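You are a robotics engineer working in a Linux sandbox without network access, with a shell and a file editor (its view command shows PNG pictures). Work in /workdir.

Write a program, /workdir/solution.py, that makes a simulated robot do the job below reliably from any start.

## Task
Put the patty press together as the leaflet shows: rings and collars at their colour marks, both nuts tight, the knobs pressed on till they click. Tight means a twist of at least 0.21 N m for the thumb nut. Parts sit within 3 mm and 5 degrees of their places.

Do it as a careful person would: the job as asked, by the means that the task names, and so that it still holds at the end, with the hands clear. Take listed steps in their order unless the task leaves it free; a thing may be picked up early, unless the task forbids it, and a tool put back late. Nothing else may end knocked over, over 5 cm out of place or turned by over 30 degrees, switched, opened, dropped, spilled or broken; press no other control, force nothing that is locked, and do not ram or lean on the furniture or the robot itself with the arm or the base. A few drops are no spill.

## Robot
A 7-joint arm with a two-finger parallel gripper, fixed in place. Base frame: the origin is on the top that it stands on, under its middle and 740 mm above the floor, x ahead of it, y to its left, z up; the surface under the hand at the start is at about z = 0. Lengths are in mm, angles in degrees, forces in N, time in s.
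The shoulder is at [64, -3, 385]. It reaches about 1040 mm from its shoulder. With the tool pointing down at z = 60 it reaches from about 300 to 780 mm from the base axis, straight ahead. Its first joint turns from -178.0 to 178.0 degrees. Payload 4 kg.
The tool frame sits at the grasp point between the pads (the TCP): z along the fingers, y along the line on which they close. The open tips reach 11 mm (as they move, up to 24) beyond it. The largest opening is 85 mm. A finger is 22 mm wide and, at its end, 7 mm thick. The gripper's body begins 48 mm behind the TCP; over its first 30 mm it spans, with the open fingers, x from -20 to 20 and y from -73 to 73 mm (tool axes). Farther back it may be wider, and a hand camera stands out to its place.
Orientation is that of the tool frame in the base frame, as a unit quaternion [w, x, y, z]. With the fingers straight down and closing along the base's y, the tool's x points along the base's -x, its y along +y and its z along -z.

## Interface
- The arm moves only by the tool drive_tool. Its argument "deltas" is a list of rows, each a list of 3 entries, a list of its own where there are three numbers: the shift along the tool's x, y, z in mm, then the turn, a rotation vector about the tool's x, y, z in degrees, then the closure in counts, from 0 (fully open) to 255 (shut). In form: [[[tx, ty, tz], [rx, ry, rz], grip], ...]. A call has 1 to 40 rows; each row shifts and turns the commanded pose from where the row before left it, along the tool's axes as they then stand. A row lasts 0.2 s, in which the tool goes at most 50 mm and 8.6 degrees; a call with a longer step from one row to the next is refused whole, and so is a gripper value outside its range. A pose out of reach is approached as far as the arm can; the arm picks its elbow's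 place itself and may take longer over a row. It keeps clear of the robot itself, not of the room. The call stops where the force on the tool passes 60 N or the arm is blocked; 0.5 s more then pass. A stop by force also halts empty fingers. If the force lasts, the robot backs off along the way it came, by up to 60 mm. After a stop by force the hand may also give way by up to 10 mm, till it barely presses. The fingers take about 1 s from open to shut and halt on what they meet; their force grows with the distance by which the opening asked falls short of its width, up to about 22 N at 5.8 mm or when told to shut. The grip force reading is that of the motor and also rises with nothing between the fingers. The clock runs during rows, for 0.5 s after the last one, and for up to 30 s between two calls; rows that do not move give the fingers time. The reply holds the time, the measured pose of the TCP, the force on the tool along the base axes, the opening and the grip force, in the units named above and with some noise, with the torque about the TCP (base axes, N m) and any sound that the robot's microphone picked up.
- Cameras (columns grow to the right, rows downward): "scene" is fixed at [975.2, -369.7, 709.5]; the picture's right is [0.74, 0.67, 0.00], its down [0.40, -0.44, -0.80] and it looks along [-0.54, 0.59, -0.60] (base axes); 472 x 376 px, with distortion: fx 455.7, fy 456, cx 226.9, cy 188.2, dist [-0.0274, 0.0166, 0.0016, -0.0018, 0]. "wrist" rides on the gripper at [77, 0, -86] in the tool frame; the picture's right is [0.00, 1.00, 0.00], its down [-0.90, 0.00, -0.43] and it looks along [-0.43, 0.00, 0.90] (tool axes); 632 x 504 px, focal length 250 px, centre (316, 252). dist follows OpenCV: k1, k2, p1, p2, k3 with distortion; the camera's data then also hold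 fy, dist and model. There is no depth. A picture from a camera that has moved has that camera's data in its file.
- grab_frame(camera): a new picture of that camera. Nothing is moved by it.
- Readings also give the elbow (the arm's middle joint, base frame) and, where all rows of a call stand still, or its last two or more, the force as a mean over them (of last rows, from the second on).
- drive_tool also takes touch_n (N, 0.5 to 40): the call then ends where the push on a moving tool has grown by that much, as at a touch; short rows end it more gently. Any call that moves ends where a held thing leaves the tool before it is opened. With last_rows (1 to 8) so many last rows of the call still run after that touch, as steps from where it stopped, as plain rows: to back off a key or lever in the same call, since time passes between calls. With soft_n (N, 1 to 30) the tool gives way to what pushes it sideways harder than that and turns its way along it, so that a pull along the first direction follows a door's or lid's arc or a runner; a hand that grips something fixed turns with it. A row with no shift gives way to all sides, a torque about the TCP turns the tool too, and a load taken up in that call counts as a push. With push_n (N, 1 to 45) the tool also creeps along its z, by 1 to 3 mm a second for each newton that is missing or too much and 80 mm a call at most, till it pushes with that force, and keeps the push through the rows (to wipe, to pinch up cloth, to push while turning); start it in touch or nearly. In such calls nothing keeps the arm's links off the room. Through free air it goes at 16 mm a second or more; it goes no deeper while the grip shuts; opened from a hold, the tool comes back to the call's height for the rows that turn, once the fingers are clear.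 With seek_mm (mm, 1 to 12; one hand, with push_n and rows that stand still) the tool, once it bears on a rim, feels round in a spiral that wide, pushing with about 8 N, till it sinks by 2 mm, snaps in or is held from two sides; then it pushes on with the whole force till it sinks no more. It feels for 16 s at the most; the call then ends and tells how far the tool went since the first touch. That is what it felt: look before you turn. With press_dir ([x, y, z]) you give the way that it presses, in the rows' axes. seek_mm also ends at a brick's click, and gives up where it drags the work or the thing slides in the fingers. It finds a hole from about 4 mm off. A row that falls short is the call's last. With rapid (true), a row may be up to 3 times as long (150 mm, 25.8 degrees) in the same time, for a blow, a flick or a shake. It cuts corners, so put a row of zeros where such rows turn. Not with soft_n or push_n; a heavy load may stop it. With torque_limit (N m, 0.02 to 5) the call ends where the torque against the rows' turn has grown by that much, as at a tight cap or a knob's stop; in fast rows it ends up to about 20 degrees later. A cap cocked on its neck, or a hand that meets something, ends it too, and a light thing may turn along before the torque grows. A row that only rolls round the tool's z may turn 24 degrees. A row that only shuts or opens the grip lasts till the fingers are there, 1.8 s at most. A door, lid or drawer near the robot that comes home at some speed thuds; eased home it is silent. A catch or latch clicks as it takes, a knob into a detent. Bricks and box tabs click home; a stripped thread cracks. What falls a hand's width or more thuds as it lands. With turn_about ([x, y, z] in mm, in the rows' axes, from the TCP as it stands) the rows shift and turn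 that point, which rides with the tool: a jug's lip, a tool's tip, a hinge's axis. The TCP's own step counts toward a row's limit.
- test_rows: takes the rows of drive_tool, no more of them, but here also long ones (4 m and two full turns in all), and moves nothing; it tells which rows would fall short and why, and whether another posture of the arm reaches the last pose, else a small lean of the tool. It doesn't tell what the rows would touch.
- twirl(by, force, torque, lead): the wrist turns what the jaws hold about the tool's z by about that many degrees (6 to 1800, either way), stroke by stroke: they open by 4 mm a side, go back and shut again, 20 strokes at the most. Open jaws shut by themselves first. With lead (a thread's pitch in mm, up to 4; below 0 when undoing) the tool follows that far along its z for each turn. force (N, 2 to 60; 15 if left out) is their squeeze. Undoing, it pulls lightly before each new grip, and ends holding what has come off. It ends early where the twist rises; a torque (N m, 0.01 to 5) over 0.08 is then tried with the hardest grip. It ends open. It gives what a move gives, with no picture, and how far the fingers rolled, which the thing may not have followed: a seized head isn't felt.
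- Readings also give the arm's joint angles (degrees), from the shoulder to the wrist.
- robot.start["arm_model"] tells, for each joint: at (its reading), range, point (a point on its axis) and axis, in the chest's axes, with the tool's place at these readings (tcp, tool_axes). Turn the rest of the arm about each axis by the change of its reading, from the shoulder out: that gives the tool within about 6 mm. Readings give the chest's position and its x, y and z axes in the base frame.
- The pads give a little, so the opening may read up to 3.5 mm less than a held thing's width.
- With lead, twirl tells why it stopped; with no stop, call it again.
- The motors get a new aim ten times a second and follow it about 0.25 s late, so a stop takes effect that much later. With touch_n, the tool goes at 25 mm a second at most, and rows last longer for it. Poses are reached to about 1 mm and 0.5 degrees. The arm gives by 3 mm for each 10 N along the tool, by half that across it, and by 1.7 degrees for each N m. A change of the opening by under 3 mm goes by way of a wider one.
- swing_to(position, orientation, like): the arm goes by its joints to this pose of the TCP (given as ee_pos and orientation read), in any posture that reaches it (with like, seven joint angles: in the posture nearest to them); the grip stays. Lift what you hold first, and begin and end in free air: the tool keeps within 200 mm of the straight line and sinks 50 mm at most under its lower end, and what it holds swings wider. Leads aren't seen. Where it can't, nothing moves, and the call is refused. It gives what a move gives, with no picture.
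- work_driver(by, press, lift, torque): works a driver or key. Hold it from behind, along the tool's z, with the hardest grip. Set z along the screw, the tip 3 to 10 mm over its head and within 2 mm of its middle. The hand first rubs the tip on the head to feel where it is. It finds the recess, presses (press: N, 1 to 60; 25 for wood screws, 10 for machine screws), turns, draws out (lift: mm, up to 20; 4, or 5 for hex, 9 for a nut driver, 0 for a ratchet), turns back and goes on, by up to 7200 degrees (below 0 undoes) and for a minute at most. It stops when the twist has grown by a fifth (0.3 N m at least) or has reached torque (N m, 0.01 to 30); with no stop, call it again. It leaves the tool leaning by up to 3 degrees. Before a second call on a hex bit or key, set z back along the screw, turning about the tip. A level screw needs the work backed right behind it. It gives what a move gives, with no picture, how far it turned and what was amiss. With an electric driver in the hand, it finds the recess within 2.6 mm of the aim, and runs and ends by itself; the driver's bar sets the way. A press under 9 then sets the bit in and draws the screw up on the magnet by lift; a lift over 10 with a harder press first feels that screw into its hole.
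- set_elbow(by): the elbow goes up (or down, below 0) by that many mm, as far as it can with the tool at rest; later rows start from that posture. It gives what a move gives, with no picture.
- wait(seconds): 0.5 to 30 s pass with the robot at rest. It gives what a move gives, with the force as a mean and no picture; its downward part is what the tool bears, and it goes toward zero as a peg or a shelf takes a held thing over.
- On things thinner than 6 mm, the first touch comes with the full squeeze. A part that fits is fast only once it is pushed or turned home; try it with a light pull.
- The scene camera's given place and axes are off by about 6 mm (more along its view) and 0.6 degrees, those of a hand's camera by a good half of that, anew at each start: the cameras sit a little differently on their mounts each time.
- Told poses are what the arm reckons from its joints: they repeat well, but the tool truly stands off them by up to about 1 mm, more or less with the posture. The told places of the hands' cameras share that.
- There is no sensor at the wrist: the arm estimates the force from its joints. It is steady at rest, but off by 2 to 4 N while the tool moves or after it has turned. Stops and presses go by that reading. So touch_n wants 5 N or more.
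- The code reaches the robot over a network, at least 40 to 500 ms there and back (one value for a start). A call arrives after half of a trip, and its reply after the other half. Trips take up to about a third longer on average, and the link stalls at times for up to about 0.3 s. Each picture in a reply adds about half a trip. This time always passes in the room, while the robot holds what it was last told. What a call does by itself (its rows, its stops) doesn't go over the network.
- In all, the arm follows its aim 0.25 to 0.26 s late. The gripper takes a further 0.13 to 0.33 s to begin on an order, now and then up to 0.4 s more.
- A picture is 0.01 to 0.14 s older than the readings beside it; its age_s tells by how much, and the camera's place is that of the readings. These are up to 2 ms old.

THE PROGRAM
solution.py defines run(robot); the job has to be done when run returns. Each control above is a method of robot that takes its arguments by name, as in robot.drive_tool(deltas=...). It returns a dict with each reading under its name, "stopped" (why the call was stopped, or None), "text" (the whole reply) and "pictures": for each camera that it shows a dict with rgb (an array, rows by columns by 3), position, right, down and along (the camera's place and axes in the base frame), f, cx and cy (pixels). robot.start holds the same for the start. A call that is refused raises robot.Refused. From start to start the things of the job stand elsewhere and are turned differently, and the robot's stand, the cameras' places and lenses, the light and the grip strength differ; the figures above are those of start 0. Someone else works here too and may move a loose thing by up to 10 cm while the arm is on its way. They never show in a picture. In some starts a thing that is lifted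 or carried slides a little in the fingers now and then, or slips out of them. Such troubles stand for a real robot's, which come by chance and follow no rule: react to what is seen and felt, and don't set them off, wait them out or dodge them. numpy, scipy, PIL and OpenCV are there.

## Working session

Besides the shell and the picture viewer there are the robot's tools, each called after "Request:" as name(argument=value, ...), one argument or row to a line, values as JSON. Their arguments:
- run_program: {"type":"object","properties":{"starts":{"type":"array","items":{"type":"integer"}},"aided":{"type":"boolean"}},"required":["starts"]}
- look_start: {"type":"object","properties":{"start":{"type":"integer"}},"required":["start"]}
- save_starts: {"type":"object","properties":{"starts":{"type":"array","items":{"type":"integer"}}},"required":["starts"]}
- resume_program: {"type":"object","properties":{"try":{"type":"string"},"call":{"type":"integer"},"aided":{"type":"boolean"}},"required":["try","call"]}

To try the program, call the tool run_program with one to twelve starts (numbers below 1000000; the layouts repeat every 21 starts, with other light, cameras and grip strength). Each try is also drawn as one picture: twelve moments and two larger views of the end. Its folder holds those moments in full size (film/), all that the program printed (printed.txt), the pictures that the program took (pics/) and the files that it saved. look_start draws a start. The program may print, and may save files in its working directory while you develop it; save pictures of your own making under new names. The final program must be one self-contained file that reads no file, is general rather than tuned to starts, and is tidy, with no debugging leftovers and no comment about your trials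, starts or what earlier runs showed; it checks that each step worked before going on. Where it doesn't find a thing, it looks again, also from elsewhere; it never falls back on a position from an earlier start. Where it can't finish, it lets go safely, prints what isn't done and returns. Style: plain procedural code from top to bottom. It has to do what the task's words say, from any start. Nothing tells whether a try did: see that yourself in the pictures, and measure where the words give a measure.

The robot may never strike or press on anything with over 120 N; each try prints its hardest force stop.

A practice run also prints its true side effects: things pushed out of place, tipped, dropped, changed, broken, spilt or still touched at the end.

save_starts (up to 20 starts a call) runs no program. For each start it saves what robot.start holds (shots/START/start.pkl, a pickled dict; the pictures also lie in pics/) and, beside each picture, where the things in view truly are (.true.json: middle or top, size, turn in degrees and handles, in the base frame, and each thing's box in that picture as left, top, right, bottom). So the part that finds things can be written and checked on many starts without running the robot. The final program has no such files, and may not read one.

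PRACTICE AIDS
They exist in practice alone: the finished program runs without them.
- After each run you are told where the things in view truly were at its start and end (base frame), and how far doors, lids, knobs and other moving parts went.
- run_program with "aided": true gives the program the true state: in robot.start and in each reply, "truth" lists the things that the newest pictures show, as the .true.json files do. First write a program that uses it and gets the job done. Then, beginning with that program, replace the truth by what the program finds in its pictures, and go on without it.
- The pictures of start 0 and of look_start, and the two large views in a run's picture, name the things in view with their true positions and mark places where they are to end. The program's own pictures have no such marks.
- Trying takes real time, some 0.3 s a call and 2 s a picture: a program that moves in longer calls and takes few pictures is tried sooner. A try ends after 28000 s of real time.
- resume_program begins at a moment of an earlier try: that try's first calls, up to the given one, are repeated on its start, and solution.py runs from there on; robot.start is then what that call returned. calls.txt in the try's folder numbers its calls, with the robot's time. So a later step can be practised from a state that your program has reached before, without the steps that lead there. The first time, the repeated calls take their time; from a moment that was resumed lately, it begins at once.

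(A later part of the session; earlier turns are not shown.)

```bash
cd /workdir && cat src/2_vision.py src/3_room.py
```

```text
# ---------------------------------------------------------------- pictures

def camera_axes(picture):
    u, _, v = np.linalg.svd(np.array([picture["right"], picture["down"], picture["along"]], float).T)
    return u @ v


def colour_masks(rgb):
    """Which pixels have which of the parts' colours, with the colour cast taken out."""
    sample = rgb[::4, ::4].reshape(-1, 3)
    grey = sample[(sample.min(1) > 0.72 * sample.max(1)) & (sample.min(1) > 60) & (sample.max(1) < 245)]
    white = np.median(grey, 0) if len(grey) > 100 else np.full(3, 150, np.float32)
    r, g, b = np.moveaxis((rgb + 4) / (white + 4), -1, 0)
    most, least = np.maximum(np.maximum(r, g), b), np.minimum(np.minimum(r, g), b)
    masks = dict(red=(r > 1.45 * g) & (r > 1.4 * b) & (g - b < 0.35 * (r - b)),
                 yellow=(r > 1.35 * b) & (g - b > 0.45 * (r - b)) & (g < 1.12 * r),
                 green=(g > 1.2 * r) & (g > 1.1 * b),
                 blue=(b > 1.35 * r) & (b > 1.08 * g) & (b - r > 0.1),
                 black=(most < 0.75) & (most - least < 0.16),
                 pale=(most > 0.3) & (least > 0.7 * most))
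    masks["black"] |= cv2.dilate(masks["black"].astype(np.uint8), np.ones((7, 7))).astype(bool) & masks["yellow"]
    return {name: mask.astype(np.uint8) for name, mask in masks.items()}


def edge_field(smooth):
    """Edge direction at twice its angle, with a strength that levels off at 1."""
    gx, gy = cv2.Scharr(smooth, -1, 1, 0) / 32, cv2.Scharr(smooth, -1, 0, 1) / 32
    field = np.dstack([(gx * gx - gy * gy).sum(2), 2 * (gx * gy).sum(2)])
    power = (gx * gx + gy * gy).sum(2)
    floor = 20 + 4 * np.median(power) + 0.15 * cv2.dilate(power, np.ones((5, 5)))
    return cv2.GaussianBlur(field / (power + floor)[..., None], (0, 0), 0.8)


def make_view(picture, tool=None, opening=85.0):
    """A picture made ready for measuring. A wrist picture comes with the tool's pose."""
    smooth = cv2.GaussianBlur(np.asarray(picture["rgb"], np.float32), (0, 0), 0.6)
    view = SimpleNamespace(smooth=smooth, colours=colour_masks(smooth), field=edge_field(smooth), tool=tool,
                           told=(np.array(picture["position"], float), camera_axes(picture)),
                           focal=picture["f"], centre=np.array([picture["cx"], picture["cy"]], float),
                           clear=np.zeros(smooth.shape[:2], np.uint8))
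    view.clear[4:-4, 4:-4] = 1
    if tool is None:
        return view
    return hiding(view, [to_world(tool, grid(*box.T)) for box in hand_boxes(opening)[:7]])


def camera_of(view):
    return view.told if view.tool is None else compose(view.tool, state.mount)


def project(view, points):
    local = to_local(camera_of(view), points)
    return local[..., :2] / np.maximum(local[..., 2:], 1) * view.focal + view.centre


def rays_of(view, pixels):
    flat = (np.asarray(pixels, float) - view.centre) / view.focal
    return np.concatenate([flat, np.ones_like(flat[..., :1])], -1) @ camera_of(view)[1].T


def on_level(view, pixels, z):
    eye, rays = camera_of(view)[0], rays_of(view, pixels)
    return eye + rays * (z - eye[2]) / np.minimum(rays[..., 2:], -1e-3)


def sample(image, pixels, how=cv2.INTER_LINEAR):
    """The image's values at any array of pixels; zero outside it."""
    count = pixels.size // 2
    padded = np.zeros((count // 256 + 1, 256, 2), np.float32)
    padded.reshape(-1, 2)[:count] = pixels.reshape(-1, 2)
    values = cv2.remap(image, padded, None, how).reshape((-1,) + image.shape[2:])
    return values[:count].reshape(pixels.shape[:-1] + image.shape[2:])


def shows(view, points):
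    return sample(view.clear, project(view, points), cv2.INTER_NEAREST) > 0


def hiding(view, bodies):
    """The view without the pixels that these convex bodies cover."""
    clear = view.clear.copy()
    for points in bodies:
        hull = cv2.convexHull(np.clip(project(view, points), -3000, 3000).astype(np.int32))
        cv2.fillConvexPoly(clear, hull, 0)
        cv2.polylines(clear, [hull], True, 0, 3)
    return SimpleNamespace(**{**vars(view), "clear": clear})


# ---------------------------------------------------------------- fitting outlines

def outline_pixels(view, points, tangents):
    pixels = project(view, points)
    along = unit(project(view, points + 0.1 * tangents) - pixels)
    return pixels, np.stack([-along[..., 1], along[..., 0]], -1)


def nearest_edges(view, kind, pose, reach):
    """For each edge point that shows: the point, how its picture moves across the edge for
    each mm that it moves, the offset in pixels to the nearest like edge, and that edge's weight."""
    eye, axes = camera_of(view)
    points, tangents, _ = model(kind, pose, eye)
    keep = shows(view, points)
    points = points[keep]
    if not len(points):
        return points, points, np.zeros(0), np.zeros(0)
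    pixels, normals = outline_pixels(view, points, tangents[keep])
    steps = np.arange(-reach - 1.5, reach + 1.6, 0.5)
    line = pixels[:, None] + steps[:, None] * normals[:, None]
    side = (normals[:, ::-1] * [1, -1])[:, None]
    left, mid, right = (sample(view.smooth, line + s * side, cv2.INTER_CUBIC) for s in (-1, 0, 1))
    profile = (left + 2 * mid + right) / 4
    across = length(profile[:, 2:] - profile[:, :-2])
    a, b, c = across[:, :-2], across[:, 1:-1], across[:, 2:]
    peak = (b > a) & (b >= c) & (b > length(right - left)[:, 2:-2] * 0.9)
    weight = peak * b * b / (b * b + 30 + 0.1 * b.max(1, keepdims=True) ** 2)
    offset = steps[2:-2] + 0.25 * (a - c) / np.minimum(a - 2 * b + c, -1e-6) * peak
    best = np.arange(len(points)), (weight * np.exp(-0.7 * (offset / reach) ** 2)).argmax(1)
    local = to_local((eye, axes), points)
    slope = np.c_[normals, -dot(normals, local[:, :2]) / local[:, 2]] * view.focal / local[:, 2:]
    return points, slope @ axes.T, offset[best], weight[best]


def robust_solve(matrix, offsets, weights, scale, prior, pull):
    """Least squares that discounts outliers; prior is the weight that draws the step to pull."""
    step = np.zeros(matrix.shape[1])
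    for width in (3, 1.5, 1, 1):
        w = weights / (1 + ((offsets - matrix @ step) / (width * scale)) ** 2) ** 2
        step = np.linalg.solve(matrix.T @ (matrix * w[:, None]) + np.diag(prior),
                               matrix.T @ (w * offsets) + prior * pull)
    return step


def nudged(pose, pivot, step):
    """The pose shifted by step[:3] and turned about the pivot by step[3:]."""
    rotation = turn(step[3:])
    return pivot + step[:3] + rotation @ (pose[0] - pivot), rotation @ pose[1]


def motion_rows(points, slopes, pivot):
    return np.c_[slopes, np.radians(np.cross(points - pivot, slopes))]


def fit(views, kind, pose, freedom, reaches=(4, 3, 2, 1.5), frame=LEVEL, pivot=None):
    """Draws a part's outline onto the edges in the views. freedom says how far it is
    likely to be off along and about the axes of frame."""
    prior = 1 / np.maximum(np.array(freedom, float), 1e-3) ** 2
    basis = np.kron(np.eye(2), frame)
    total = np.zeros(6)
    for reach in reaches:
        about = middle_of(kind, pose) if pivot is None else pivot
        points, slopes, offsets, weights = map(np.concatenate, zip(*[nearest_edges(v, kind, pose, reach) for v in views]))
        step = robust_solve(motion_rows(points, slopes, about) @ basis, offsets, weights, reach / 2, prior, -total)
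        pose, total = nudged(pose, about, basis @ step), total + step
    return pose


def support(views, kind, colour, pose):
    """How well the views bear out that the part is at this pose, from 0 to 1.
    A stem, a brass core and the bridge's holes have to show on their own."""
    edge = tint = count = 0.0
    core = [0.0]
    for view in views:
        points, _, offsets, weights = nearest_edges(view, kind, pose, 1.5)
        every, _, skin = model(kind, pose, camera_of(view)[0])
        skin = skin[shows(view, skin)]
        if len(points) and (len(skin) or not colour):
            share, hits = len(points) / len(every), weights * np.exp(-(offsets / 1.1) ** 2)
            edge += share * hits.mean()
            tint += share * (np.mean(sample(view.colours[colour], project(view, skin))) if colour else 1)
            count += share
            core += list(hits[length(to_local(pose, points) * [kind in SHAPES, 1, 0]) < 8])
    edge /= max(count, 0.3)
    if kind in ("bridge", *LOOKALIKES.values()):
        edge = min(edge, 1.15 * np.mean(core))
    return edge * min(1, tint / count / 0.75) if count else 0.0


def shifted_pixels(pixels, moves):
    return (np.tile(moves.astype(np.float32), len(pixels)) + pixels.astype(np.float32).ravel()).reshape(len(moves), -1, 2)


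def match(view, kind, colour, pose, shifts):
    """A quick score for the part at each of many small shifts from a pose."""
    points, tangents, skin = model(kind, pose, camera_of(view)[0])
    thin = 1 + len(points) // 70
    pixels, n = outline_pixels(view, points[::thin], tangents[::thin])
    wanted = np.c_[n[:, 0] ** 2 - n[:, 1] ** 2, 2 * n[:, 0] * n[:, 1]].astype(np.float32)
    middle = middle_of(kind, pose)
    moves = project(view, middle + shifts) - project(view, middle)
    edge = sample(view.field, shifted_pixels(pixels, moves)).reshape(len(shifts), -1) @ wanted.ravel() / len(pixels)
    tint = sample(view.colours[colour] & view.clear, shifted_pixels(project(view, skin[::2]), moves)).mean(1)
    return edge * np.minimum(1, tint / 0.7)


def calibrate(views, things):
    """Finds how the wrist camera truly sits, from things seen in views from many sides.
    things lists (kind, pose, freedom); their bettered poses are returned."""
    poses = [pose for _, pose, _ in things]
    prior = 1 / np.maximum(np.concatenate([[3, 3, 3, 0.4, 0.4, 0.4]] + [f for _, _, f in things]), 1e-3) ** 2
    for reach in (7, 5, 4, 3, 2, 1.5, 1.5):
        rows = []
        for view, (k, (kind, _, _)) in product(views, enumerate(things)):
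            eye, axes = camera_of(view)
            points, slopes, offsets, weights = nearest_edges(view, kind, poses[k], reach)
            block = np.zeros((len(points), len(prior)))
            block[:, :6] = -motion_rows(points, slopes, eye) @ np.kron(np.eye(2), view.tool[1])
            block[:, 6 * k + 6:6 * k + 12] = motion_rows(points, slopes, poses[k][0])
            rows.append((block, offsets, weights))
        step = robust_solve(*map(np.concatenate, zip(*rows)), reach / 2, prior, 0)
        state.mount = nudged(state.mount, state.mount[0], step[:6])
        poses = [nudged(pose, pose[0], step[6 * k + 6:6 * k + 12]) for k, pose in enumerate(poses)]
    return poses


# ---------------------------------------------------------------- what is known of the room

CELL, MAP_CELLS, MAP_CORNER = 2.0, 850, np.array([-650.0, -850.0])
MARGINS = {2: 200.0, 4: 8.0, 8: 2.0, 16: 0.6}
TRAVEL_HEIGHT = 145


def cells_of(points):
    index = np.clip((points[..., :2] - MAP_CORNER) / CELL, 0, MAP_CELLS - 1).astype(int)
    return index[..., 0], index[..., 1]


def bodies(without=None):
    """Kind and pose of the base, of the parts on it and of the loose parts."""
    if state.base is None:
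        return []
    return ([("base", state.base)]
            + [(part.kind, compose(state.base, part.pose)) for part in state.fitted if part is not without]
            + [(part.kind, part.pose) for part in state.loose if part is not without])


def body_points(without=None, spacing=CELL):
    return np.vstack([to_world(pose, surface(kind, spacing)) for kind, pose in bodies(without)] + [STAND])


def height_maps(without=None):
    """For each margin, the height below which something is within that margin."""
    heights = (state.board_votes > 0).astype(np.float32) * BOARD_TOP
    points = np.vstack([body_points(without), state.clutter])
    np.maximum.at(heights, cells_of(points), points[:, 2])
    (x0, x1), (y0, y1) = cells_of(STAND)
    heights[x0:x1, y0:y1] = STAND[1, 2]
    cv2.circle(heights, [int(i) for i in cells_of(POLE)[::-1]], int((POLE_RADIUS + 10) / CELL), 3000, -1)
    return {margin: cv2.dilate(heights + (heights > BOARD_TOP) * np.float32(margin * 0.7),
                               cv2.getStructuringElement(cv2.MORPH_ELLIPSE, (margin + 1, margin + 1)))
            for margin in MARGINS}


def crowding(maps, points):
    """A cost for bringing each set of points straight down to where they are."""
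    cells = cells_of(points)
    depths = {margin: (maps[margin][cells] - points[..., 2]).max(-1) for margin in MARGINS}
    return sum(cost * (depths[margin] > 0) * (1 + depths[margin] / 50) for margin, cost in MARGINS.items())


def overreach(points):
    """How far points are outside the area that the robot and the parts take up. A wall may be there."""
    known = [state.start, SHOULDER + [0, -80, 0], np.r_[POLE, 0]]
    extents = dict(base=grid(POSTS, (-50, 50), [0]), bridge=grid(POSTS, [0], [0]))
    for kind, pose in bodies():
        known += list(to_world(pose, extents.get(kind, [UP])))
    sides = ConvexHull(np.array(known + state.visited)[:, :2], qhull_options="QJ").equations
    return np.maximum((points[..., :2] @ sides[:, :2].T + sides[:, 2]).max(-1) - 45, 0)


def hand_overreach(poses):
    corners = np.vstack([grid(*box.T) for box in hand_boxes(60)[6:]] + [circle(62, -HAND, 50)[:, :3]])
    return overreach(carried(poses, corners * [0.92, 0.92, 1])).max(-1)


def in_sight(maps, eyes, points):
    """Whether nothing tall stands between each eye and each point."""
    probes = points[:, None] + (eyes[..., None, None, :] - points[:, None]) * np.geomspace(0.07, 0.9, 14)[:, None]
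    return (maps[8][cells_of(probes)] < np.maximum(probes[..., 2], 60)).all(-1)


def without_robot(view):
    """The view without the stand and its pole."""
    eye, axes = camera_of(view)
    pole = np.vstack([circle(POLE_RADIUS + 3, z, 20)[:, :3] for z in range(100, 700, 20)]) + np.r_[POLE, 0]
    ahead = [points[(points - eye) @ axes[:, 2] > 25] for points in (box_points(*STAND, 25), pole)]
    return hiding(view, [points for points in ahead if len(points)])


def stereo_points(views):
    """Points on whatever has texture, from two views side by side."""
    left, right = sorted(views, key=lambda view: dot(view.tool[0], views[0].tool[1][:, 1]))
    (eye, axes), other = camera_of(left), camera_of(right)[0]
    common = turn_onto(axes[:, 0], unit(other - eye)) @ axes
    rows, columns = left.clear.shape
    flat = (np.dstack(np.meshgrid(np.arange(columns), np.arange(rows))) - left.centre) / left.focal
    rays = np.dstack([flat, np.ones((rows, columns))]) @ common.T
    pixels = [project(view, camera_of(view)[0] + 100 * rays) for view in (left, right)]
    greys = [np.pad(sample(view.smooth.mean(2), p).astype(np.uint8), ((0, 0), (96, 0)))
             for view, p in zip((left, right), pixels)]
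    matcher = cv2.StereoSGBM_create(0, 96, 5, 200, 1200, 1, 31, 15, 150, 1)
    shift = matcher.compute(*greys)[:, 96:] / 16
    across, down = (np.abs(cv2.Sobel(greys[0], cv2.CV_32F, *order))[:, 96:] for order in ((1, 0), (0, 1)))
    good = (across > 28) & (across > 0.45 * down) & (shift > 14)
    points = eye + rays[good] * (left.focal * length(other - eye) / shift[good])[:, None]
    for view in (left, right):
        clear = cv2.erode(without_robot(view).clear, np.ones((13, 21)))
        points = points[sample(clear, project(view, points), cv2.INTER_NEAREST) > 0]
    return points


def note_room(left, right):
    """Adds the boards and the clutter that two views show to what is known."""
    points = stereo_points([left, right])
    points = points[(points[:, 2] > 28) & (points[:, 2] < 300) & (length(points[:, :2] - SHOULDER[:2]) > 200)]
    if len(points) > 12:
        points = points[cKDTree(points).query(points, [12])[0][:, 0] < 8]
        state.clutter = np.unique(np.vstack([state.clutter, np.round(points / 3) * 3]), axis=0)
    drop_parts_from_clutter()
    index = grid(*[np.arange(max(i - 170, 0), min(i + 170, MAP_CELLS)) for i in cells_of(left.tool[0])]).astype(int)
    spots = np.c_[MAP_CORNER + (index + 0.5) * CELL, np.full(len(index), BOARD_TOP)]
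    blue = sample(left.colours["blue"], project(left, spots), cv2.INTER_NEAREST)
    weight = shows(without_robot(left), spots) * (300 / length(spots - camera_of(left)[0])) ** 3
    state.board_votes[index[:, 0], index[:, 1]] += weight * (blue - 0.3)


def drop_parts_from_clutter():
    for kind, pose in bodies():
        gaps = cKDTree(to_world(pose, surface(kind, 8.0))[:, :2]).query(state.clutter[:, :2], distance_upper_bound=30)[0]
        state.clutter = state.clutter[gaps > (14 if kind in SHAPES else 22)]
```

```bash
cd /workdir && cat src/4_moving.py src/5_finding.py
```

```text
# ---------------------------------------------------------------- moving

def note(reply):
    """Keeps the readings of a reply."""
    w, x, y, z = reply["orientation"]
    state.tool = np.array(reply["ee_pos"], float), Rotation.from_quat([x, y, z, w]).as_matrix()
    state.joints, state.opening = np.array(reply["joint angles"], float), reply["gripper_width"]
    state.heard += " " + str(reply.get("heard") or "")
    return reply


def counts_for(opening):
    return int(np.clip(round((85.5 - opening) / 0.336), 0, 255))


def raised(pose, by):
    return pose[0] + UP * np.asarray(by)[..., None], pose[1]


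def drive(goal, step=30.0, **options):
    """Takes the tool straight to a pose. Returns whether it got there without a stop."""
    start = state.aim
    shift, rotation = goal[0] - start[0], turn_vector(start[1].T @ goal[1])
    count = int(max(length(shift) / step, length(rotation) / 6)) + 1
    rows = [[(shift / count @ start[1] @ turn(rotation * k / count)).tolist(), (rotation / count).tolist(), state.grip]
            for k in range(count)]
    for first in range(0, count, 40):
        stopped = note(state.robot.drive_tool(deltas=rows[first:first + 40], **options))["stopped"]
        if stopped:
            break
    arrived = not stopped and length(state.tool[0] - goal[0]) < 4
    on_line = start[0] + unit(shift) * dot(state.tool[0] - start[0], unit(shift))
    if arrived:
        state.aim = goal
    elif length(rotation) < 1 and length(on_line - state.tool[0]) < 2:
        state.aim = on_line, goal[1]
    else:
        state.aim = state.tool
    return arrived


def set_opening(opening):
    """Opens or closes the fingers; 0 shuts them with their whole force."""
    state.grip = counts_for(opening) if opening else 255
    note(state.robot.drive_tool(deltas=[[[0, 0, 0], [0, 0, 0], state.grip]]))


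def swing(joints):
    """Takes the arm by its joints to a posture. Returns whether it got there."""
    place, axes = (a[0] for a in arm_at(joints[None])[2])
    x, y, z, w = Rotation.from_matrix(axes).as_quat().tolist()
    try:
        note(state.robot.swing_to(position=place.tolist(), orientation=[w, x, y, z], like=joints.tolist()))
    except state.robot.Refused:
        return False
    arrived = length(state.tool[0] - place) < 4 and length(turn_vector(state.tool[1].T @ axes)) < 2
    state.aim = (place, axes) if arrived else state.tool
    return arrived


def present_posture():
    joints = postures(state.aim)[0]
    return joints[length(joints - state.joints).argmin()]


def load_points(spacing):
    """Points on the hand and on what it holds, in the tool's axes."""
    points = hand_points(round(min(state.opening, 85)), spacing)
    return np.vstack([points, to_world(state.held.pose, surface(state.held.kind, 8.0))]) if state.held else points


def route_risk(maps, start, ways, goal):
    """A cost for what the arm comes near when it swings to a goal by way of each posture."""
    along = np.linspace(0, 1, 10)[:, None]
    corners = np.stack(np.broadcast_arrays(start, ways, goal), 1)[:, :, None]
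    elbow, wrist, poses = arm_at((corners[:, :2] + np.diff(corners, axis=1) * along).reshape(-1, 7))
    points, places = carried(poses, load_points(12.0)), poses[0].reshape(-1, len(along), 3)
    straight = places[:, :1] + (places[:, -1:] - places[:, :1]) * along
    dangers = np.stack([(maps[16][cells_of(points)] + 10 - points[..., 2]).max(-1), 120 - points[..., 2].min(-1),
                        2 * (120 - pole_gap(elbow, wrist)), hand_overreach(poses) / 2 - 8, overreach(elbow) / 8,
                        length(places - straight).ravel() - 170,
                        (straight[..., 2].min(1, keepdims=True) - places[..., 2]).ravel() - 35])
    dangers = np.clip(dangers, 0, 200).reshape(len(dangers), len(ways), -1)
    return (dangers.max(2) - dangers[..., [0, -1]].max(2)).sum(0)


def rise():
    """Lifts the hand and its load straight up to where it can travel."""
    lack = TRAVEL_HEIGHT - to_world(state.aim, load_points(12.0))[:, 2].min()
    return lack < 4 or drive(raised(state.aim, lack), 25)


def travel(goal):
    """Swings to a posture, by way of another one where that is safer. Returns whether it got there."""
    maps = height_maps()
    for attempt in range(4):
        start = present_posture()
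        legs = [goal]
        direct = route_risk(maps, start, (start + goal)[None] / 2, goal)[0]
        if attempt or direct > 3:
            ways = start + (goal - start) * state.random.uniform(0.25, 0.75, (150, 1))
            ways += state.random.normal(0, [9, 9, 12, 14, 12, 16, 35], (150, 7)) * state.random.uniform(0, 1.4, (150, 1))
            ways = np.clip(ways, JOINT_RANGE[0] + 8, JOINT_RANGE[1] - 8)
            detour = np.abs(ways - start).max(1) + np.abs(goal - ways).max(1) - np.abs(goal - start).max()
            costs = route_risk(maps, start, ways, goal) + detour / 15
            if attempt or costs.min() < direct - 1:
                legs.insert(0, ways[costs.argmin()])
        if all(swing(leg) for leg in legs):
            return True
    return False


def look():
    """A new view from the wrist camera."""
    picture = state.robot.grab_frame(camera="wrist")["pictures"]["wrist"]
    return make_view(picture, (state.tool[0], camera_axes(picture) @ CAMERA_MOUNT[1].T), state.opening)


# ---------------------------------------------------------------- finding the base

def base_in(view):
    """The likeliest base in a view, from its row of marks: support, pose and the marks' colours."""
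    spots = {}
    for colour in MARK_COLOURS:
        _, _, stats, centres = cv2.connectedComponentsWithStats(view.colours[colour] & view.clear)
        largest = [k for k in np.argsort(-stats[:, 4])[:25] if k and stats[k, 4] >= 10]
        spots[colour] = on_level(view, centres[largest], BASE_SIZE[2])
    found = [(0.0, None, None)]
    for order in permutations(MARK_COLOURS):
        for first, last in product(spots[order[0]], spots[order[2]]):
            middle = (first + last) / 2
            if abs(length(last - first) - 2 * STATIONS[2]) < 18 and (length(spots[order[1]] - middle) < 9).any():
                axes = turn(UP * heading_of(last - first))
                pose = middle - axes @ [0, MARK_Y, BASE_SIZE[2]], axes
                pose = fit([view], "base", pose, [6, 6, 0, 0, 0, 3], (6, 4, 3, 2))
                found.append((support([view], "base", None, pose), pose, order))
    return max(found, key=lambda entry: entry[0])


def look_twice():
    """Two views side by side, which also tell what stands in the room."""
    first = look()
    sides = state.aim[0] + np.outer([-40, 40], state.aim[1][:, 1]), np.stack([state.aim[1]] * 2)
    joints, strain = postures(sides)
    cost = ((strain + length(joints - state.joints) / 2).min(1) + (hand_overreach(sides) / 15) ** 2
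            + crowding(height_maps(), carried(sides, load_points(12.0))))
    drive((sides[0][cost.argmin()], state.aim[1]), 21)
    views = [first, look()]
    if length(views[1].tool[0] - first.tool[0]) > 25:
        note_room(*views)
    return views


def table_spots():
    spots = grid(np.arange(-600, 1000, 35), np.arange(-800, 800, 35), [BOARD_TOP])
    under_stand = ((spots > STAND[0]) & (spots < STAND[1]))[:, :2].all(1)
    return spots[(length(spots[:, :2] - SHOULDER[:2]) < 900) & ~under_stand]


def coverage(maps, tools, spots):
    """How well the wrist camera sees each spot from each pose of the tool, from 0 to 1."""
    eyes = carried(tools, state.mount[0][None])
    x, y, z = np.moveaxis((spots - eyes) @ tools[1] @ state.mount[1], -1, 0)
    framed = (np.abs(x) < 1.1 * z) & (y > -0.85 * z) & (y < np.where(np.abs(x) < 0.25 * z, 0.55, 0.12) * z)
    return framed * in_sight(maps, eyes[:, 0], spots) * np.clip((560 - length(spots - eyes)) / 200, 0, 1)


def best_lookout(centres, spread, looked_from):
    """The posture from which most shows of what is near these centres and has not been seen yet."""
    maps, spots = height_maps(), table_spots()
    need = np.exp(-cKDTree(np.array(centres)[:, :2]).query(spots[:, :2])[0] / spread) * (maps[16][cells_of(spots)] < 125)
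    if looked_from:
        need *= np.exp(-2 * coverage(maps, tuple(map(np.stack, zip(*looked_from))), spots).sum(0))
    spots = spots[state.random.choice(len(spots), 160, p=need / need.sum())]
    places = spots[state.random.integers(len(spots), size=4000)] + state.random.normal(0, 140, (4000, 3))
    places = places[np.argsort(overreach(places), kind="stable")[:500]]
    places[:, 2] = state.random.uniform(190, 290, len(places))
    leans = state.random.normal(0, 16, (len(places), 3)) * [1, 1, 0]
    tools = places, np.stack([turn(lean) @ pointing_down(state.random.uniform(0, 360)) for lean in leans])
    joints, strain = postures(tools)
    effort = strain + np.abs(joints - state.joints).max(-1) / 20
    risk = (hand_overreach(tools) / 8) ** 2 + 20 * crowding(maps, carried(raised(tools, -25), load_points(12.0)))
    best = ((coverage(maps, tools, spots).sum(1) + 0.01) / (14 + effort.min(1) + risk)).argmax()
    return joints[best, effort[best].argmin()]


def posture_for(pose):
    joints, strain = postures(pose)
    effort = strain + np.abs(joints - state.joints).max(-1) / 100
    return joints[effort.argmin()] if np.isfinite(effort.min()) else None


def sight_base():
    """Looks for the base with both cameras, from one place after another."""
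    looked_from = []
    for _ in range(10):
        for view in (look(), make_view(state.robot.grab_frame(camera="scene")["pictures"]["scene"])):
            score, pose, order = base_in(view)
            if score > 0.3:
                state.base, state.marks = pose, order
                return
        looked_from.append(state.tool)
        travel(best_lookout([state.start], 400, looked_from))
        state.visited.append(state.tool[0])
    raise RuntimeError("the base was not found")


def measure_base():
    """Looks at the base from all sides, which gives its pose and how the camera truly sits."""
    for _ in range(3):
        sight_base()
        inward = heading_of(SHOULDER - state.base[0])
        views = []
        for roll in np.array([135, 45, -45, -135]) * (1 if state.joints[6] > 0 else -1):
            posture = posture_for((state.base[0] + UP * (TRAVEL_HEIGHT + 15), pointing_down(inward + roll)))
            if posture is not None and travel(posture):
                views += look_twice()
        score, pose, order = max([base_in(view) for view in views[::2]], key=lambda entry: entry[0], default=(0, 0, 0))
        if score > 0.25 and len(views) > 4:
            state.mount = CAMERA_MOUNT
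            pose = fit(views, "base", pose, [9, 9, 0, 0, 0, 3], (12, 9, 7))
            state.base, state.marks = calibrate(views, [("base", pose, [9, 9, 0, 0, 0, 9])])[0], order
            if support(views, "base", None, state.base) > 0.5:
                return views
    raise RuntimeError("the base could not be measured")
```

```bash
cd /workdir && cat src/6_parts.py src/9_run.py dev/debug.py dev/collect.py dev/lib.py dev/t8.py
```

```text
# ---------------------------------------------------------------- finding the parts

SEARCH_REACH = dict(ring=22, plunger=22, disc=22, sleeve=24, nut=16, knob=16, collar=16)
CONVINCING = 0.48


def unhidden(view, near=None, without=None):
    """The view without the robot, the base's marks and posts, and the other known parts."""
    covers = []
    for kind, pose in bodies(without):
        if kind == "base":
            pieces = [grid((x - 25, x + 25), (MARK_Y - 8, MARK_Y + 8), [BASE_SIZE[2]]) for x in STATIONS]
            pieces += [grid((x - 4, x + 4), (-4, 4), (BASE_SIZE[2], POST_TOP)) for x in POSTS]
        else:
            pieces = convex_pieces(kind)
        if near is None or kind not in SHAPES or length(pose[0] - near) < 150:
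            covers += [to_world(pose, piece) for piece in pieces]
    return hiding(without_robot(view), covers)


@lru_cache(None)
def convex_pieces(kind):
    if kind == "bridge":
        return [grid((-1, 1), (-1, 1), (0, 1)) * BRIDGE_SIZE]
    wall = SHAPES[kind]["wall"]
    return [np.vstack([circle(r, h, 6)[:, :3] for r, h in piece])
            for piece in ((wall[:2], wall[2:]) if kind == "plunger" else (wall,))]


def best_views(views, place, without=None, most=5):
    """A few near views in which a place shows, from directions as different as can be."""
    views = [view for view in views if shows(view, place) and length(camera_of(view)[0] - place) < 650]
    chosen = []
    while views and len(chosen) < most:
        rays = np.array([camera_of(view)[0] - place for view in views])
        apart = [angle_between(unit(rays), unit(camera_of(view)[0] - place)) for view in chosen]
        merit = (10 + np.min(apart + [np.full(len(rays), 30)], 0)) / length(rays) ** 2
        view = unhidden(views.pop(merit.argmax()), place, without)
        if shows(view, place + circle(8, 0, 6)[:, :3]).mean() > 0.4:
            chosen.append(view)
    return chosen


def resting(kind, axes, middle, level):
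    """The pose of a part with these axes that has its middle over a place and rests on a level."""
    place = middle - axes[:, 2] * height_of(kind) / 2
    return np.r_[place[:2], level - (np.vstack(convex_pieces(kind)) @ axes[2]).min()], axes


@lru_cache(None)
def attitudes(kind, leaning):
    """The ways for a part to be turned: standing and lying, and leaning too if asked for."""
    spacing = dict(plunger=9, sleeve=12, collar=30).get(kind, 22.5)
    tilts = [0, LYING_TILT[kind]] + [180] * (kind in ("disc", "nut", "knob"))
    if leaning:
        tilts += [9, 18, 95, 111] if kind == "plunger" else list(np.arange(spacing, max(tilts) - 5, spacing))
    return [turn(UP * heading) @ turn([0, tilt, 0]) for tilt in sorted(set(tilts))
            for heading in np.linspace(0, 360, 1 + int(360 / spacing * np.sin(np.radians(tilt))), endpoint=False)
            if heading < 180 or tilt != 90 or kind not in SYMMETRIC]


def spots_below(view, level):
    """A square of places 4 mm apart under the camera, and which of them are near enough to judge."""
    eye = camera_of(view)[0]
    steps = np.arange(-450, 450, 4)
    spots = grid(eye[0] + steps, eye[1] + steps, [level]).reshape(len(steps), -1, 3)
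    return spots, length(spots - eye) < 560


def likely_spots(view, kind, colour):
    """Places where the view shows the part's colour and edges that run all ways, best first."""
    spots, near = spots_below(view, 15)
    pixels = project(view, spots)
    field = view.field * view.clear[..., None]
    layers = cv2.GaussianBlur(np.dstack([field, length(field), view.colours[colour] & view.clear]), (0, 0), 1.5)
    size = (int(max(radius_of(kind), 14) / 4) * 2 + 3,) * 2
    layers = cv2.GaussianBlur(cv2.blur(sample(layers, pixels) * near[..., None], size), (0, 0), 1.5)
    score = (layers[..., 2] - length(layers[..., :2])) * np.minimum(1, layers[..., 3] / 0.25) ** 2
    score *= 1 - 0.75 * sample(furniture_in(view), pixels)
    found = []
    while score.max() > 0.025 and len(found) < 70:
        i, j = np.unravel_index(score.argmax(), score.shape)
        found.append(spots[i, j])
        cv2.circle(score, (int(j), int(i)), SEARCH_REACH[kind] // 3, 0, -1)
    return found


def guess_bridge(view):
    """The best match for a long black bar in a view, as score and pose."""
    spots, near = spots_below(view, 27)
    black = (sample(view.colours["black"] & view.clear, project(view, spots)) * near).astype(np.float32)
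    offsets = grid(*[np.arange(-160, 161, 4)] * 2, [0]).reshape(81, 81, 3)
    found = []
    for heading in range(0, 180, 3):
        x, y, _ = np.moveaxis(np.abs(offsets @ turn(UP * heading)) - BRIDGE_SIZE, -1, 0)
        bar, flanks = (x < 0) & (y < 0), (np.maximum(x, y) > 5) & (np.maximum(x, y) < 18)
        scores = cv2.filter2D(black, -1, bar / bar.sum() - flanks / flanks.sum(), borderType=cv2.BORDER_CONSTANT)
        found.append((scores.max(), (spots.reshape(-1, 3)[scores.argmax()] - 7 * UP, turn(UP * heading))))
    return max(found, key=lambda entry: entry[0])


def furniture_in(view):
    """The pixels on clutter that is too large to be a part."""
    taken = np.zeros((MAP_CELLS, MAP_CELLS), np.uint8)
    taken[cells_of(state.clutter)] = 1
    _, labels, stats, _ = cv2.connectedComponentsWithStats(cv2.dilate(taken, np.ones((4, 4))))
    labels = labels[cells_of(state.clutter)]
    tall = np.bincount(labels, state.clutter[:, 2] > 50, len(stats)) > 50
    x, y = project(view, state.clutter[(tall & (stats[:, 2:4].max(1) * CELL > 100))[labels]]).astype(int).T
    mask = np.zeros(view.clear.shape, np.uint8)
    mask[np.clip(y, 0, mask.shape[0] - 1), np.clip(x, 0, mask.shape[1] - 1)] = 1
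    return cv2.erode(cv2.dilate(mask, np.ones((35, 35))), np.ones((21, 21)))


def guess_at(view, kind, colour, spot, turns):
    """The best match near a spot among these ways of turning the part, as score and pose."""
    eye = camera_of(view)[0]
    pace = 1.7 * (eye[2] - spot[2]) / view.focal
    shifts = grid(*[np.arange(-SEARCH_REACH[kind], SEARCH_REACH[kind], pace)] * 2, [0])
    found = []
    for axes in turns:
        pose = resting(kind, axes, spot, BOARD_TOP / 2)
        heart = to_world(pose, UP * 8) if kind == "plunger" else middle_of(kind, pose)
        pose = pose[0] + on_level(view, project(view, spot), heart[2]) - heart, axes
        scores = match(view, kind, colour, pose, shifts)
        found.append((scores.max(), (pose[0] + shifts[scores.argmax()], axes)))
    return max(found, key=lambda entry: entry[0])


def settle(views, kind, colour, pose, reaches=(4, 3, 3, 2, 1.5)):
    """Fits a loose part, and stands it flat on table or board where the views allow that.
    Returns support and pose."""
    pose = fit(views, kind, pose, [4, 4, 4] + ([2, 2, 4] if kind == "bridge" else [12, 12, 12]), reaches)
    if kind in SYMMETRIC and pose[1][2, 2] < 0:
        pose = compose(pose, (UP * height_of(kind), turn([180, 0, 0])))
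    score = support(views, kind, colour, pose)
    vertical = UP * np.sign(pose[1][2, 2])
    if angle_between(pose[1][:, 2], vertical) < (7 if kind in SHAPES else 3):
        low = middle_of(kind, pose)[2] - height_of(kind) / 2
        level = min(0, BOARD_TOP, key=lambda z: abs(z - low))
        known = abs(level - low) < 3
        flat = resting(kind, turn_onto(pose[1][:, 2], vertical) @ pose[1], middle_of(kind, pose), level if known else low)
        flat = fit(views, kind, flat, [4, 4, 0 if known else 4, 0, 0, 4], (2, 1.5))
        flat_score = support(views, kind, colour, flat)
        if flat_score > 0.92 * score:
            return flat_score, flat
    return score, pose


def standing_of(kind, score, pose):
    """Support weighed by how usual it is for a part to be turned like that."""
    tilt = angle_between(pose[1][:, 2], UP)
    low = to_world(pose, np.vstack(convex_pieces(kind)))[:, 2].min()
    return score * np.interp(tilt, (0, 1, 110, 130, 179, 180), (1, 0.93, 0.93, 0.8, 0.8, 0.88)) * (low > -4)


def pin_down(views, kind, colour, guess):
    """Searches round a guessed pose for the one that all views bear out best. Returns support and pose."""
    middle = middle_of(kind, guess)
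    near = np.arange(-9, 9.1, 1.5)
    if kind == "bridge":
        shifts = grid(np.arange(-30, 31, 2), near, (0, BOARD_TOP, BASE_SIZE[2], 20)) @ guess[1].T
        rounds = [[turn(UP * change) @ guess[1] for change in range(-3, 4)]]
    else:
        shifts = grid(near, near, (0, 4, BOARD_TOP, BASE_SIZE[2]))
        rounds = [[LEVEL, guess[1]], attitudes(kind, True)]
    best = 0.0, guess
    for turns in rounds:
        found = []
        for axes in turns:
            pose = resting(kind, axes, middle + (kind == "plunger") * 34 * (axes - guess[1])[:, 2], 0)
            scores = sum(match(view, kind, colour, pose, shifts) for view in views[:3])
            found.append((scores.max(), (pose[0] + shifts[scores.argmax()], axes)))
        found = [settle(views, kind, colour, pose) for _, pose in sorted(found, key=lambda entry: -entry[0])[:6]]
        best = max(found + [best], key=lambda entry: standing_of(kind, *entry))
        if best[0] < 0.27 or best[0] > 0.6 and best[1][1][2, 2] > 0.9999:
            break
    return best


def missing():
    """Kind and colour of the parts whose places are not all known."""
    known = [(part.kind, part.colour) for part in state.loose + state.fitted]
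    return [(kind, colour) for kind, colour, number in PARTS if known.count((kind, colour)) < number]


def identify(views, kind, colour, guess):
    """Takes a guess up among the loose parts if the views bear it out."""
    middle = middle_of(kind, guess)
    if length(middle[:2] - SHOULDER[:2]) > 900:
        return
    views = best_views(views, to_world(guess, UP * 8))
    if len(views) < 2:
        return
    score, pose = pin_down(views, kind, colour, guess)
    if score > CONVINCING and kind in LOOKALIKES:
        other = pin_down(views, LOOKALIKES[kind], colour, pose)
        if other[0] > CONVINCING:
            kind, (score, pose) = LOOKALIKES[kind], other
    heart = to_world(pose, UP * 8)
    on_furniture = np.mean([sample(furniture_in(view), project(view, heart)) for view in views]) if score > CONVINCING else 0
    if standing_of(kind, score, pose) > CONVINCING + 0.1 * on_furniture + 0.04 * (len(views) < 3) and (kind, colour) in missing():
        state.loose.append(SimpleNamespace(kind=kind, colour=colour, pose=pose, views=views, score=score))
        drop_parts_from_clutter()


def pick_out(views, fresh, depth):
    """Looks for the missing parts in the fresh views. Only at the depth likeliest spots
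    of each view are they also tried lying."""
    for kind, colour in missing():
        guesses = []
        for view in map(unhidden, fresh):
            if kind == "bridge":
                guesses.append(guess_bridge(view))
                continue
            for rank, spot in enumerate(likely_spots(view, kind, colour)):
                guesses.append(guess_at(view, kind, colour, spot, attitudes(kind, False) if rank < depth else [LEVEL]))
        tried = [np.full(3, np.inf)]
        for score, guess in sorted(guesses, key=lambda entry: -entry[0]):
            place = middle_of(kind, guess)
            if score > 0.26 and len(tried) < 8 + 2 * depth and (kind, colour) in missing() and length(tried - place).min() > 5:
                tried.append(place)
                identify(views, kind, colour, guess)


def refine(part, views):
    """Measures a loose part anew, with these views as well as its own."""
    views = best_views(part.views + [view for view in views if all(view.tool is not own.tool for own in part.views)],
                       to_world(part.pose, UP * 8), part)
    if len(views) > 1:
        score, pose = pin_down(views, part.kind, part.colour, part.pose)
        if score > CONVINCING:
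            part.pose, part.views, part.score = pose, views, score


def search(wanted, near=None, views=()):
    """Looks from one place after another until none of the wanted kinds and colours is missing."""
    views, known = list(views), len(state.loose)
    pick_out(views, views[::2], 3)
    for count in range(1, 17):
        if not set(wanted) & set(missing()):
            break
        close = near is not None and count < 6
        centres = [near] if close else [pose[0] for _, pose in bodies()]
        travel(best_lookout(centres, 25 + 15 * count if close else 100, [view.tool for view in views[::2]]))
        views += look_twice()
        pick_out(views, views[-1:], 20 if close else 4)
        if count % 4 == 0:
            pick_out(views, views[-8::2], 8 * count)
    for part in state.loose[known:]:
        refine(part, views)
    drop_parts_from_clutter()


def begin(robot):
    vars(state).clear()
    vars(state).update(robot=robot, random=np.random.default_rng(0), mount=CAMERA_MOUNT, heard="", grip=0,
                       base=None, marks=None, loose=[], fitted=[], held=None, visited=[],
                       clutter=np.zeros((0, 3)), board_votes=np.zeros((MAP_CELLS, MAP_CELLS), np.float32))
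    note(robot.start)
    state.aim, state.start = state.tool, state.tool[0]



# ======== DEV ONLY ========
import pickle as _pk, time as _time
np.set_printoptions(precision=1, suppress=True, linewidth=200)
cv2.setNumThreads(1)
_D = dict(n=0, t=0, calls=0, truth={})
_log = open('log.txt', 'w', buffering=1)
def _L(*a): print(f"{_D['t']:.0f}/{_D['calls']}", *a, file=_log)
class _Robot:
    def __init__(s, r): s.r = r; s.start = r.start; s.Refused = r.Refused
    def __getattr__(s, name):
        def call(**kw):
            try: r = getattr(s.r, name)(**kw)
            except s.Refused as e: _L('  REFUSED', name, e, kw if name != 'drive_tool' else ''); raise
            _D['calls'] += 1; _D['last'] = r; _D['t'] = r.get('time_s', _D['t'])
            for t in r.get('truth') or []: _D['truth'][(t['name'], tuple(t['centre']))] = t
            if name == 'swing_to':
                _L('  swing', np.array(r['ee_pos']).round(), np.round(r['joint angles']).astype(int), 'dq', int(np.abs(np.array(kw['like']) - r['joint angles']).max()), r['stopped'] or '', r.get('heard') or '', 'w', r['gripper_width'])
            elif name != 'grab_frame':
                _L('  ' + name[:5], np.array(r['ee_pos']), 'F', np.array(r['force']), 'w', r['gripper_width'], 'j', np.round(r['joint angles'])[[0, 6]], (r['stopped'] or '')[:70], r.get('heard') or '', r.get('fingers rolled') or '')
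            return r
        return call
_look = look
def look():
    v = _look(); p = dict(_D['last']['pictures']['wrist']); p['rgb'] = cv2.imencode('.png', p['rgb'])[1]
    v.n = _D['n']; _D['n'] += 1
    _pk.dump(dict(picture=p, tool=v.tool, opening=state.opening, truth=_D['last'].get('truth'), mount=state.mount), open(f'v{v.n:03d}.pkl', 'wb'))
    _L('  look', v.n)
    return v
_begin = begin
def begin(robot): _begin(_Robot(robot))
def _dump(name):
    strip = lambda p: p and SimpleNamespace(**{k: ([v.n for v in x] if k == 'views' else x) for k, x in vars(p).items()})
    d = {k: x for k, x in vars(state).items() if k not in ('robot',)}
    d['loose'] = [strip(p) for p in state.loose]; d['fitted'] = [strip(p) for p in state.fitted]; d['held'] = strip(state.held)
    d['board_votes'] = np.packbits(state.board_votes > 0); d['truth'] = _D['truth']; d['calls'] = _D['calls']
    _pk.dump(d, open(name + '.st', 'wb'))
def run(robot):
    begin(robot)
    views = measure_base()
    search(missing(), views=views)
    _dump('end'); print(missing(), _D['n'], _D['t'], round(_time.process_time()))
import glob,pickle,time,json,sys
src=''.join(open(f).read() for f in sorted(glob.glob('/workdir/src/[0-9]*.py')))
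open('/tmp/sol_all.py','w').write(src)
exec(compile(src,'/tmp/sol_all.py','exec'))
from PIL import Image
np.set_printoptions(precision=2,suppress=True,linewidth=160)
CAM_AX=Rotation.from_euler('xyz',[-25.47,0,90],degrees=True).as_matrix()
state.mount=(np.array([76.6,0,-86.6]),CAM_AX)
def oldview(f):
    d=pickle.load(open(f,'rb'));v=make_view(d,(d['ee_pos'],camera_axes(d)@CAM_AX.T),d['width']);return v
def crop(view,kind,pose,size=236,margin=1.35,text='',gam=.75):
    P,_,sk=model(kind,pose,camera_of(view)[0]);u=project(view,P);c=(u.min(0)+u.max(0))/2;r=max((u.max(0)-u.min(0)).max()/2*margin,15)
    s=size/2/r;M=np.array([[s,0,size/2-s*c[0]],[0,s,size/2-s*c[1]]])
    im=(255*(cv2.warpAffine(view.smooth,M,(size,size),flags=cv2.INTER_CUBIC).clip(0,255)/255)**gam).astype('uint8')
    for q,ok in zip(u*s+M[:,2],shows(view,P)): cv2.circle(im,(int(q[0]*8),int(q[1]*8)),8,(255,0,255) if ok else (0,255,255),-1,cv2.LINE_AA,3)
    cv2.putText(im,text,(2,12),0,.42,(0,0,0),3);cv2.putText(im,text,(2,12),0,.42,(255,255,0),1)
    return im
def sheet(ims,cols=8,out='/workdir/pics/a.png'):
    ims=list(ims)
    while len(ims)%cols: ims.append(ims[0]*0)
    Image.fromarray(np.vstack([np.hstack(ims[i:i+cols]) for i in range(0,len(ims),cols)])).save(out)

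def loadview(run,n):
    d=pickle.load(open(f'{run}/v{n:03d}.pkl','rb'));p=d['picture'];p['rgb']=cv2.imdecode(p['rgb'],1)
    v=make_view(p,d['tool'],d['opening']);v.n=n;v.truth=d['truth'];return v
def R(tag): return sorted(glob.glob(f'/workdir/runs/{tag}'))[-1]
def loadstate(run,name='end',views=True):
    d=pickle.load(open(f'{run}/{name}.st','rb'));vars(state).update(d)
    state.board_votes=np.unpackbits(d['board_votes'])[:MAP_CELLS**2].reshape(MAP_CELLS,-1).astype('f4')
    C={}
    if views:
        for p in state.loose: p.views=[C.setdefault(n,None) or C.__setitem__(n,loadview(run,n)) or C[n] for n in p.views]
def allviews(run,n=999): return [loadview(run,k) for k in range(min(n,len(glob.glob(run+'/v???.pkl'))))]
def mapim(V=()):
    H=height_maps()[2];im=cv2.applyColorMap((np.sqrt(H.clip(0,300)/300)*255).astype('uint8'),cv2.COLORMAP_TURBO)[...,::-1].copy()
    g=grid(np.arange(MAP_CELLS),np.arange(MAP_CELLS))*CELL+MAP_CORNER;o=overreach(g).reshape(H.shape);im[(o>0)&(o<3)]=200
    f=lambda p:tuple(int(i) for i in cells_of(p)[::-1])
    for v in V: cv2.line(im,f(v.tool[0]),f(camera_of(v)[0]),(255,255,255));cv2.putText(im,str(v.n),f(v.tool[0]),0,.4,(255,255,255))
    return im
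TRUTH=json.load(open('/workdir/dev/truth.json'))
def truths(s):
    T={(n,tuple(c)):(n,np.array(c),t) for n,c,y,t in TRUTH[str(s%21)]}
    for t in getattr(state,'truth',{}).values(): T[(t['name'],tuple(t['centre']))]=(t['name'],np.array(t['centre']),t['tilt'])
    return list(T.values())
def nearest_truth(s,kind,pose):
    m=middle_of(kind,pose);n,c,t=min(truths(s),key=lambda e:length((e[1]-m)[:2]));return (n.split()[-1],(m-c).round(1),t) if length((c-m)[:2])<20 else None
def desc(s,p): 
    x=nearest_truth(s,p.kind,p.pose);t=angle_between(p.pose[1][:,2],UP)
    return f"{p.kind[:4]} {p.score:.2f} "+(f't{t:.0f} ' if t>.1 else '')+(f'{middle_of(p.kind,p.pose).round()}' if x is None else (f'e{length(x[1]):.1f}'+(f'(t{x[2]})' if x[2] else '') if x[0]==p.kind else 'WRONG '+x[0]))
from lib import *
import cProfile,pstats
def main():
  for r in sorted(glob.glob('/workdir/runs/'+sys.argv[1])):
    s=int(r.split('start')[1]);loadstate(r,views=False);state.loose=[];state.fitted=[];state.clutter=np.zeros((0,3));V=allviews(r);print('==',s);t=time.time();n=0
    for k in range(0,len(V)):
        if 35<length(V[k].tool[0]-V[k+1].tool[0])<45: break
    V=V[k:]
    for k in range(2,len(V)+1,2):
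        note_room(*V[k-2:k])
        if k<8: continue
        pick_out(V[:k],V[:8:2] if k==8 else V[k-1:k],4);c=(k-8)//2
        if c and c%4==0: pick_out(V[:k],V[k-8:k:2],8*c)
        if len(state.loose)>n: print(c,f'{time.time()-t:.0f}s',*[p.kind[:4] for p in state.loose[n:]],end='; ');n=len(state.loose)
    for p in state.loose: refine(p,V)
    print('  FINAL',' | '.join(desc(s,p) for p in state.loose))
    print('missing',missing(),time.time()-t)
if len(sys.argv)>2: cProfile.run('main()','/tmp/p');pstats.Stats('/tmp/p').sort_stats('cumtime').print_stats(22)
else: main()
```

View /workdir/start0/pics/000_scene.png

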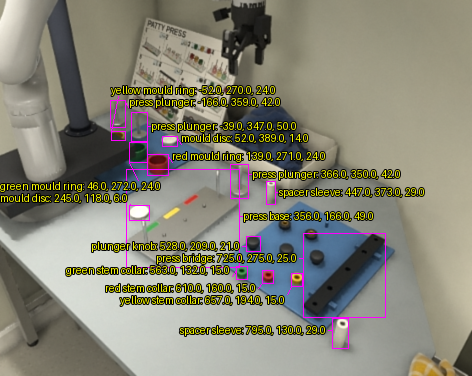

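View /workdir/start0/pics/000_wrist.png

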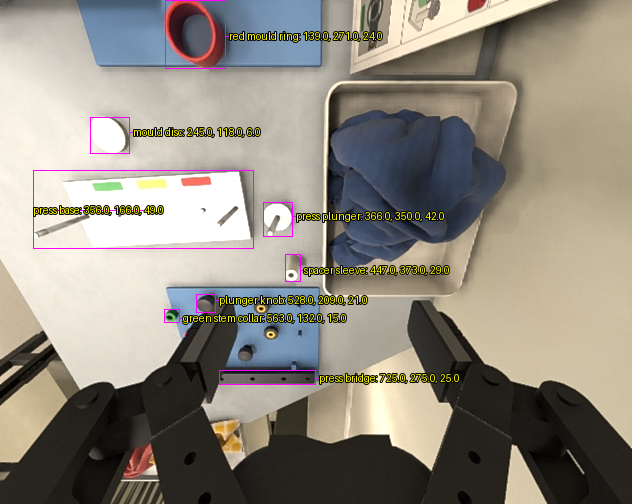

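```bash
cd /workdir && cat src/[0-9]*.py dev/debug.py dev/collect.py > solution.py && df -h . && free -m && nproc && cat dev/e5.py dev/e5h.py dev/e6.py dev/e7.py
```

```text
Filesystem      Size  Used Avail Use% Mounted on
/dev/vda        252G  1.8G   80G   3% /
               total        used        free      shared  buff/cache   available
Mem:            3984         315        3481          13         407        3669
Swap:              0           0           0
2
def run(robot):
    init(robot)
    for i,(xy,yaw,z,x,t) in enumerate((((244.8,117.4),212,0,0,-9),((52,388.5),270,8,-68,0),((-194,281.3),205,0,68,0))):
        pick(f'disc{i}',xy,yaw,46,z+3,t=t)
        place(f'disc{i}',x,46,17,12,t=t)
    for i,(xy,x) in enumerate((((138.4,270.2),-68),((-51.8,269.3),0),((45.9,271.2),68))):
        pick(f'ring{i}',xy,270,56,8+16,H=200)
        place(f'ring{i}',x,56,30,16)
    for i,(xy,yaw,z,x) in enumerate((((366,349.5),220,0,-68),((-39,346.3),270,8,0),((-166,358.3),200,0,68))):
        pick(f'plunger{i}',xy,yaw,10,z+58,H=220)
        place(f'plunger{i}',x,10,83,27,H=220)
    for i,(xy,yaw,x,t) in enumerate((((446.7,372.5),200,-120,0),((794,129.7),190,120,8))):
        pick(f'sleeve{i}',xy,yaw,20,38,H=200,t=t)
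        place(f'sleeve{i}',x,20,52,88,H=200,t=t)
    pick('bridge',(724,274.6),270,32,20,H=170)
    place('bridge',0,32,72,43,H=170)
    snap('end')
B=np.array([355.76,165.76,0]);BA=-86.82
def st(x): return B+x*np.array([np.cos(np.radians(BA)),np.sin(np.radians(BA)),0])
UP=np.array([0,0,1.])
def pitch(t): return Rot.from_euler('y',t,degrees=True).as_matrix()
def pick(name,xy,yaw,w,ztip,H=190,t=0):
    R=down(yaw)@pitch(t);p=np.array([xy[0],xy[1],ztip])-R[:,2]*tip(w)
    if xy[0]<150: swing([200,330,230.],down(260))
    swing([p[0],p[1],H],R,p)
    move(p+UP*60,R,g=cnt(min(85,w+(14 if w==56 else 24)))); snap(name+'_0')
    move(p,R,step=15); grip(255); show(name+' grip'); snap(name+'_1')
    move([p[0],p[1],H],R,step=25)
    if xy[0]<150: swing([200,330,230.],down(260))
def place(name,x,w,ztip,over,H=190,yaw=BA,t=0,release=True):
    R=down(yaw)@pitch(t);p=st(x)+UP*ztip-R[:,2]*tip(w)
    swing([p[0],p[1],H],R,p)
    move(p+UP*over,R,step=20); snap(name+'_2')
    move(p-UP*3,R,step=3,touch_n=8); show(name+' down'); print('    ',err(p,R))
    if release:
        grip(cnt(w+12)); snap(name+'_3')
        move([p[0],p[1],H],R,step=25)
def tw(name,**kw):
    r=note(S['robot'].twirl(**kw)); show(name); print('    ',[l for l in r['text'].split('\n')[9:] if not l.startswith(('chest','hardest','stops so'))]); S['cp'],S['cR']=S['p'],S['R']; S['g']=cnt(r['gripper_width']); snap(name); print(r['joint angles'])
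    return r
def run(robot):
    init(robot); S['g']=cnt(S['r']['gripper_width'])
    for i,(xy,x) in enumerate((((539.5,309.6),-120),((603.4,322.6),120))):
        pick(f'nut{i}',xy,200,30,8+7,H=170)
        place(f'nut{i}',x,30,97,13,H=170,release=False)
        snap(f'nut{i}_3')
        if i==0:
            tw('tw0',by=360,force=15,torque=0.3,lead=1.25)
            tw('tw1',by=720,force=15,torque=0.3,lead=1.25)
            tw('tw2',by=1800,force=15,torque=0.3,lead=1.25)
        else:
            tw('tw3',by=1800,force=15,torque=0.3,lead=3)
        move([S['p'][0],S['p'][1],180]); snap(f'nut{i}_4')
    for i,(xy,x) in enumerate((((609.1,159.6),-68),((656.1,193.7),0))):
        pick(f'collar{i}',xy,200,22,8+4,H=170)
        place(f'collar{i}',x,22,86,33,H=170)
    for i,(xy,x) in enumerate((((527.3,208.6),-68),((595.3,239.6),0))):
        pick(f'knob{i}',xy,200,31,8+12,H=180)
        place(f'knob{i}',x,31,108,20,H=180,release=False)
        for k in range(8):
            move(S['cp']-UP*1.5,still=2); show('press')
        snap(f'knob{i}_3')
        for k in range(6):
            move(S['cp']+UP*2.5,still=2); show('pull')
        grip(cnt(45)); move([S['p'][0],S['p'][1],190]); snap(f'knob{i}_4')
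    for k,y in enumerate((180,120,300)):
        swing([380,166,190],down(y)); snap(f'end{k}')
def tw(name,**kw):
    r=note(S['robot'].twirl(**kw)); show(name); print('    ',r['stopped'],[l for l in r['text'].split('\n')[9:] if not l.startswith(('chest','hardest','stops so'))]); S['cp'],S['cR']=S['p'],S['R']; S['g']=cnt(r['gripper_width']); snap(name); print(r['joint angles'])
    return r
def roll(a,dz,g,step=24,**kw):
    n=int(np.ceil(abs(a)/step))
    r=note(S['robot'].drive_tool(deltas=[[[0,0,0],[0,0,0],g]]+[[[0,0,dz/n],[0,0,a/n],g]]*n,**kw))
    print('roll',round(a),r['time_s'],r['ee_pos'],r['force'],r['torque'][2],r['gripper_width'],r['grip_force'],np.round(r['joint angles']).astype(int).tolist(),r['stopped'],r.get('heard'))
    return r
def run(robot):
    init(robot); S['g']=cnt(S['r']['gripper_width'])
    roll(-150,0,cnt(39))
    tw('tw0',by=900,force=15,torque=0.3,lead=1.25)
    tw('twa',by=90,force=15,torque=0.3,lead=1.25)
    tw('twb',by=90,force=15,torque=0.6,lead=1.25)
    tw('twc',by=90,force=60,torque=0.26,lead=1.25)
    move([S['p'][0],S['p'][1],180]); snap('nut_4')
    for yaw in (225,315,135):
        swing([349,285,200],down(yaw)); show('sw'); print(S['r']['joint angles'])
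```

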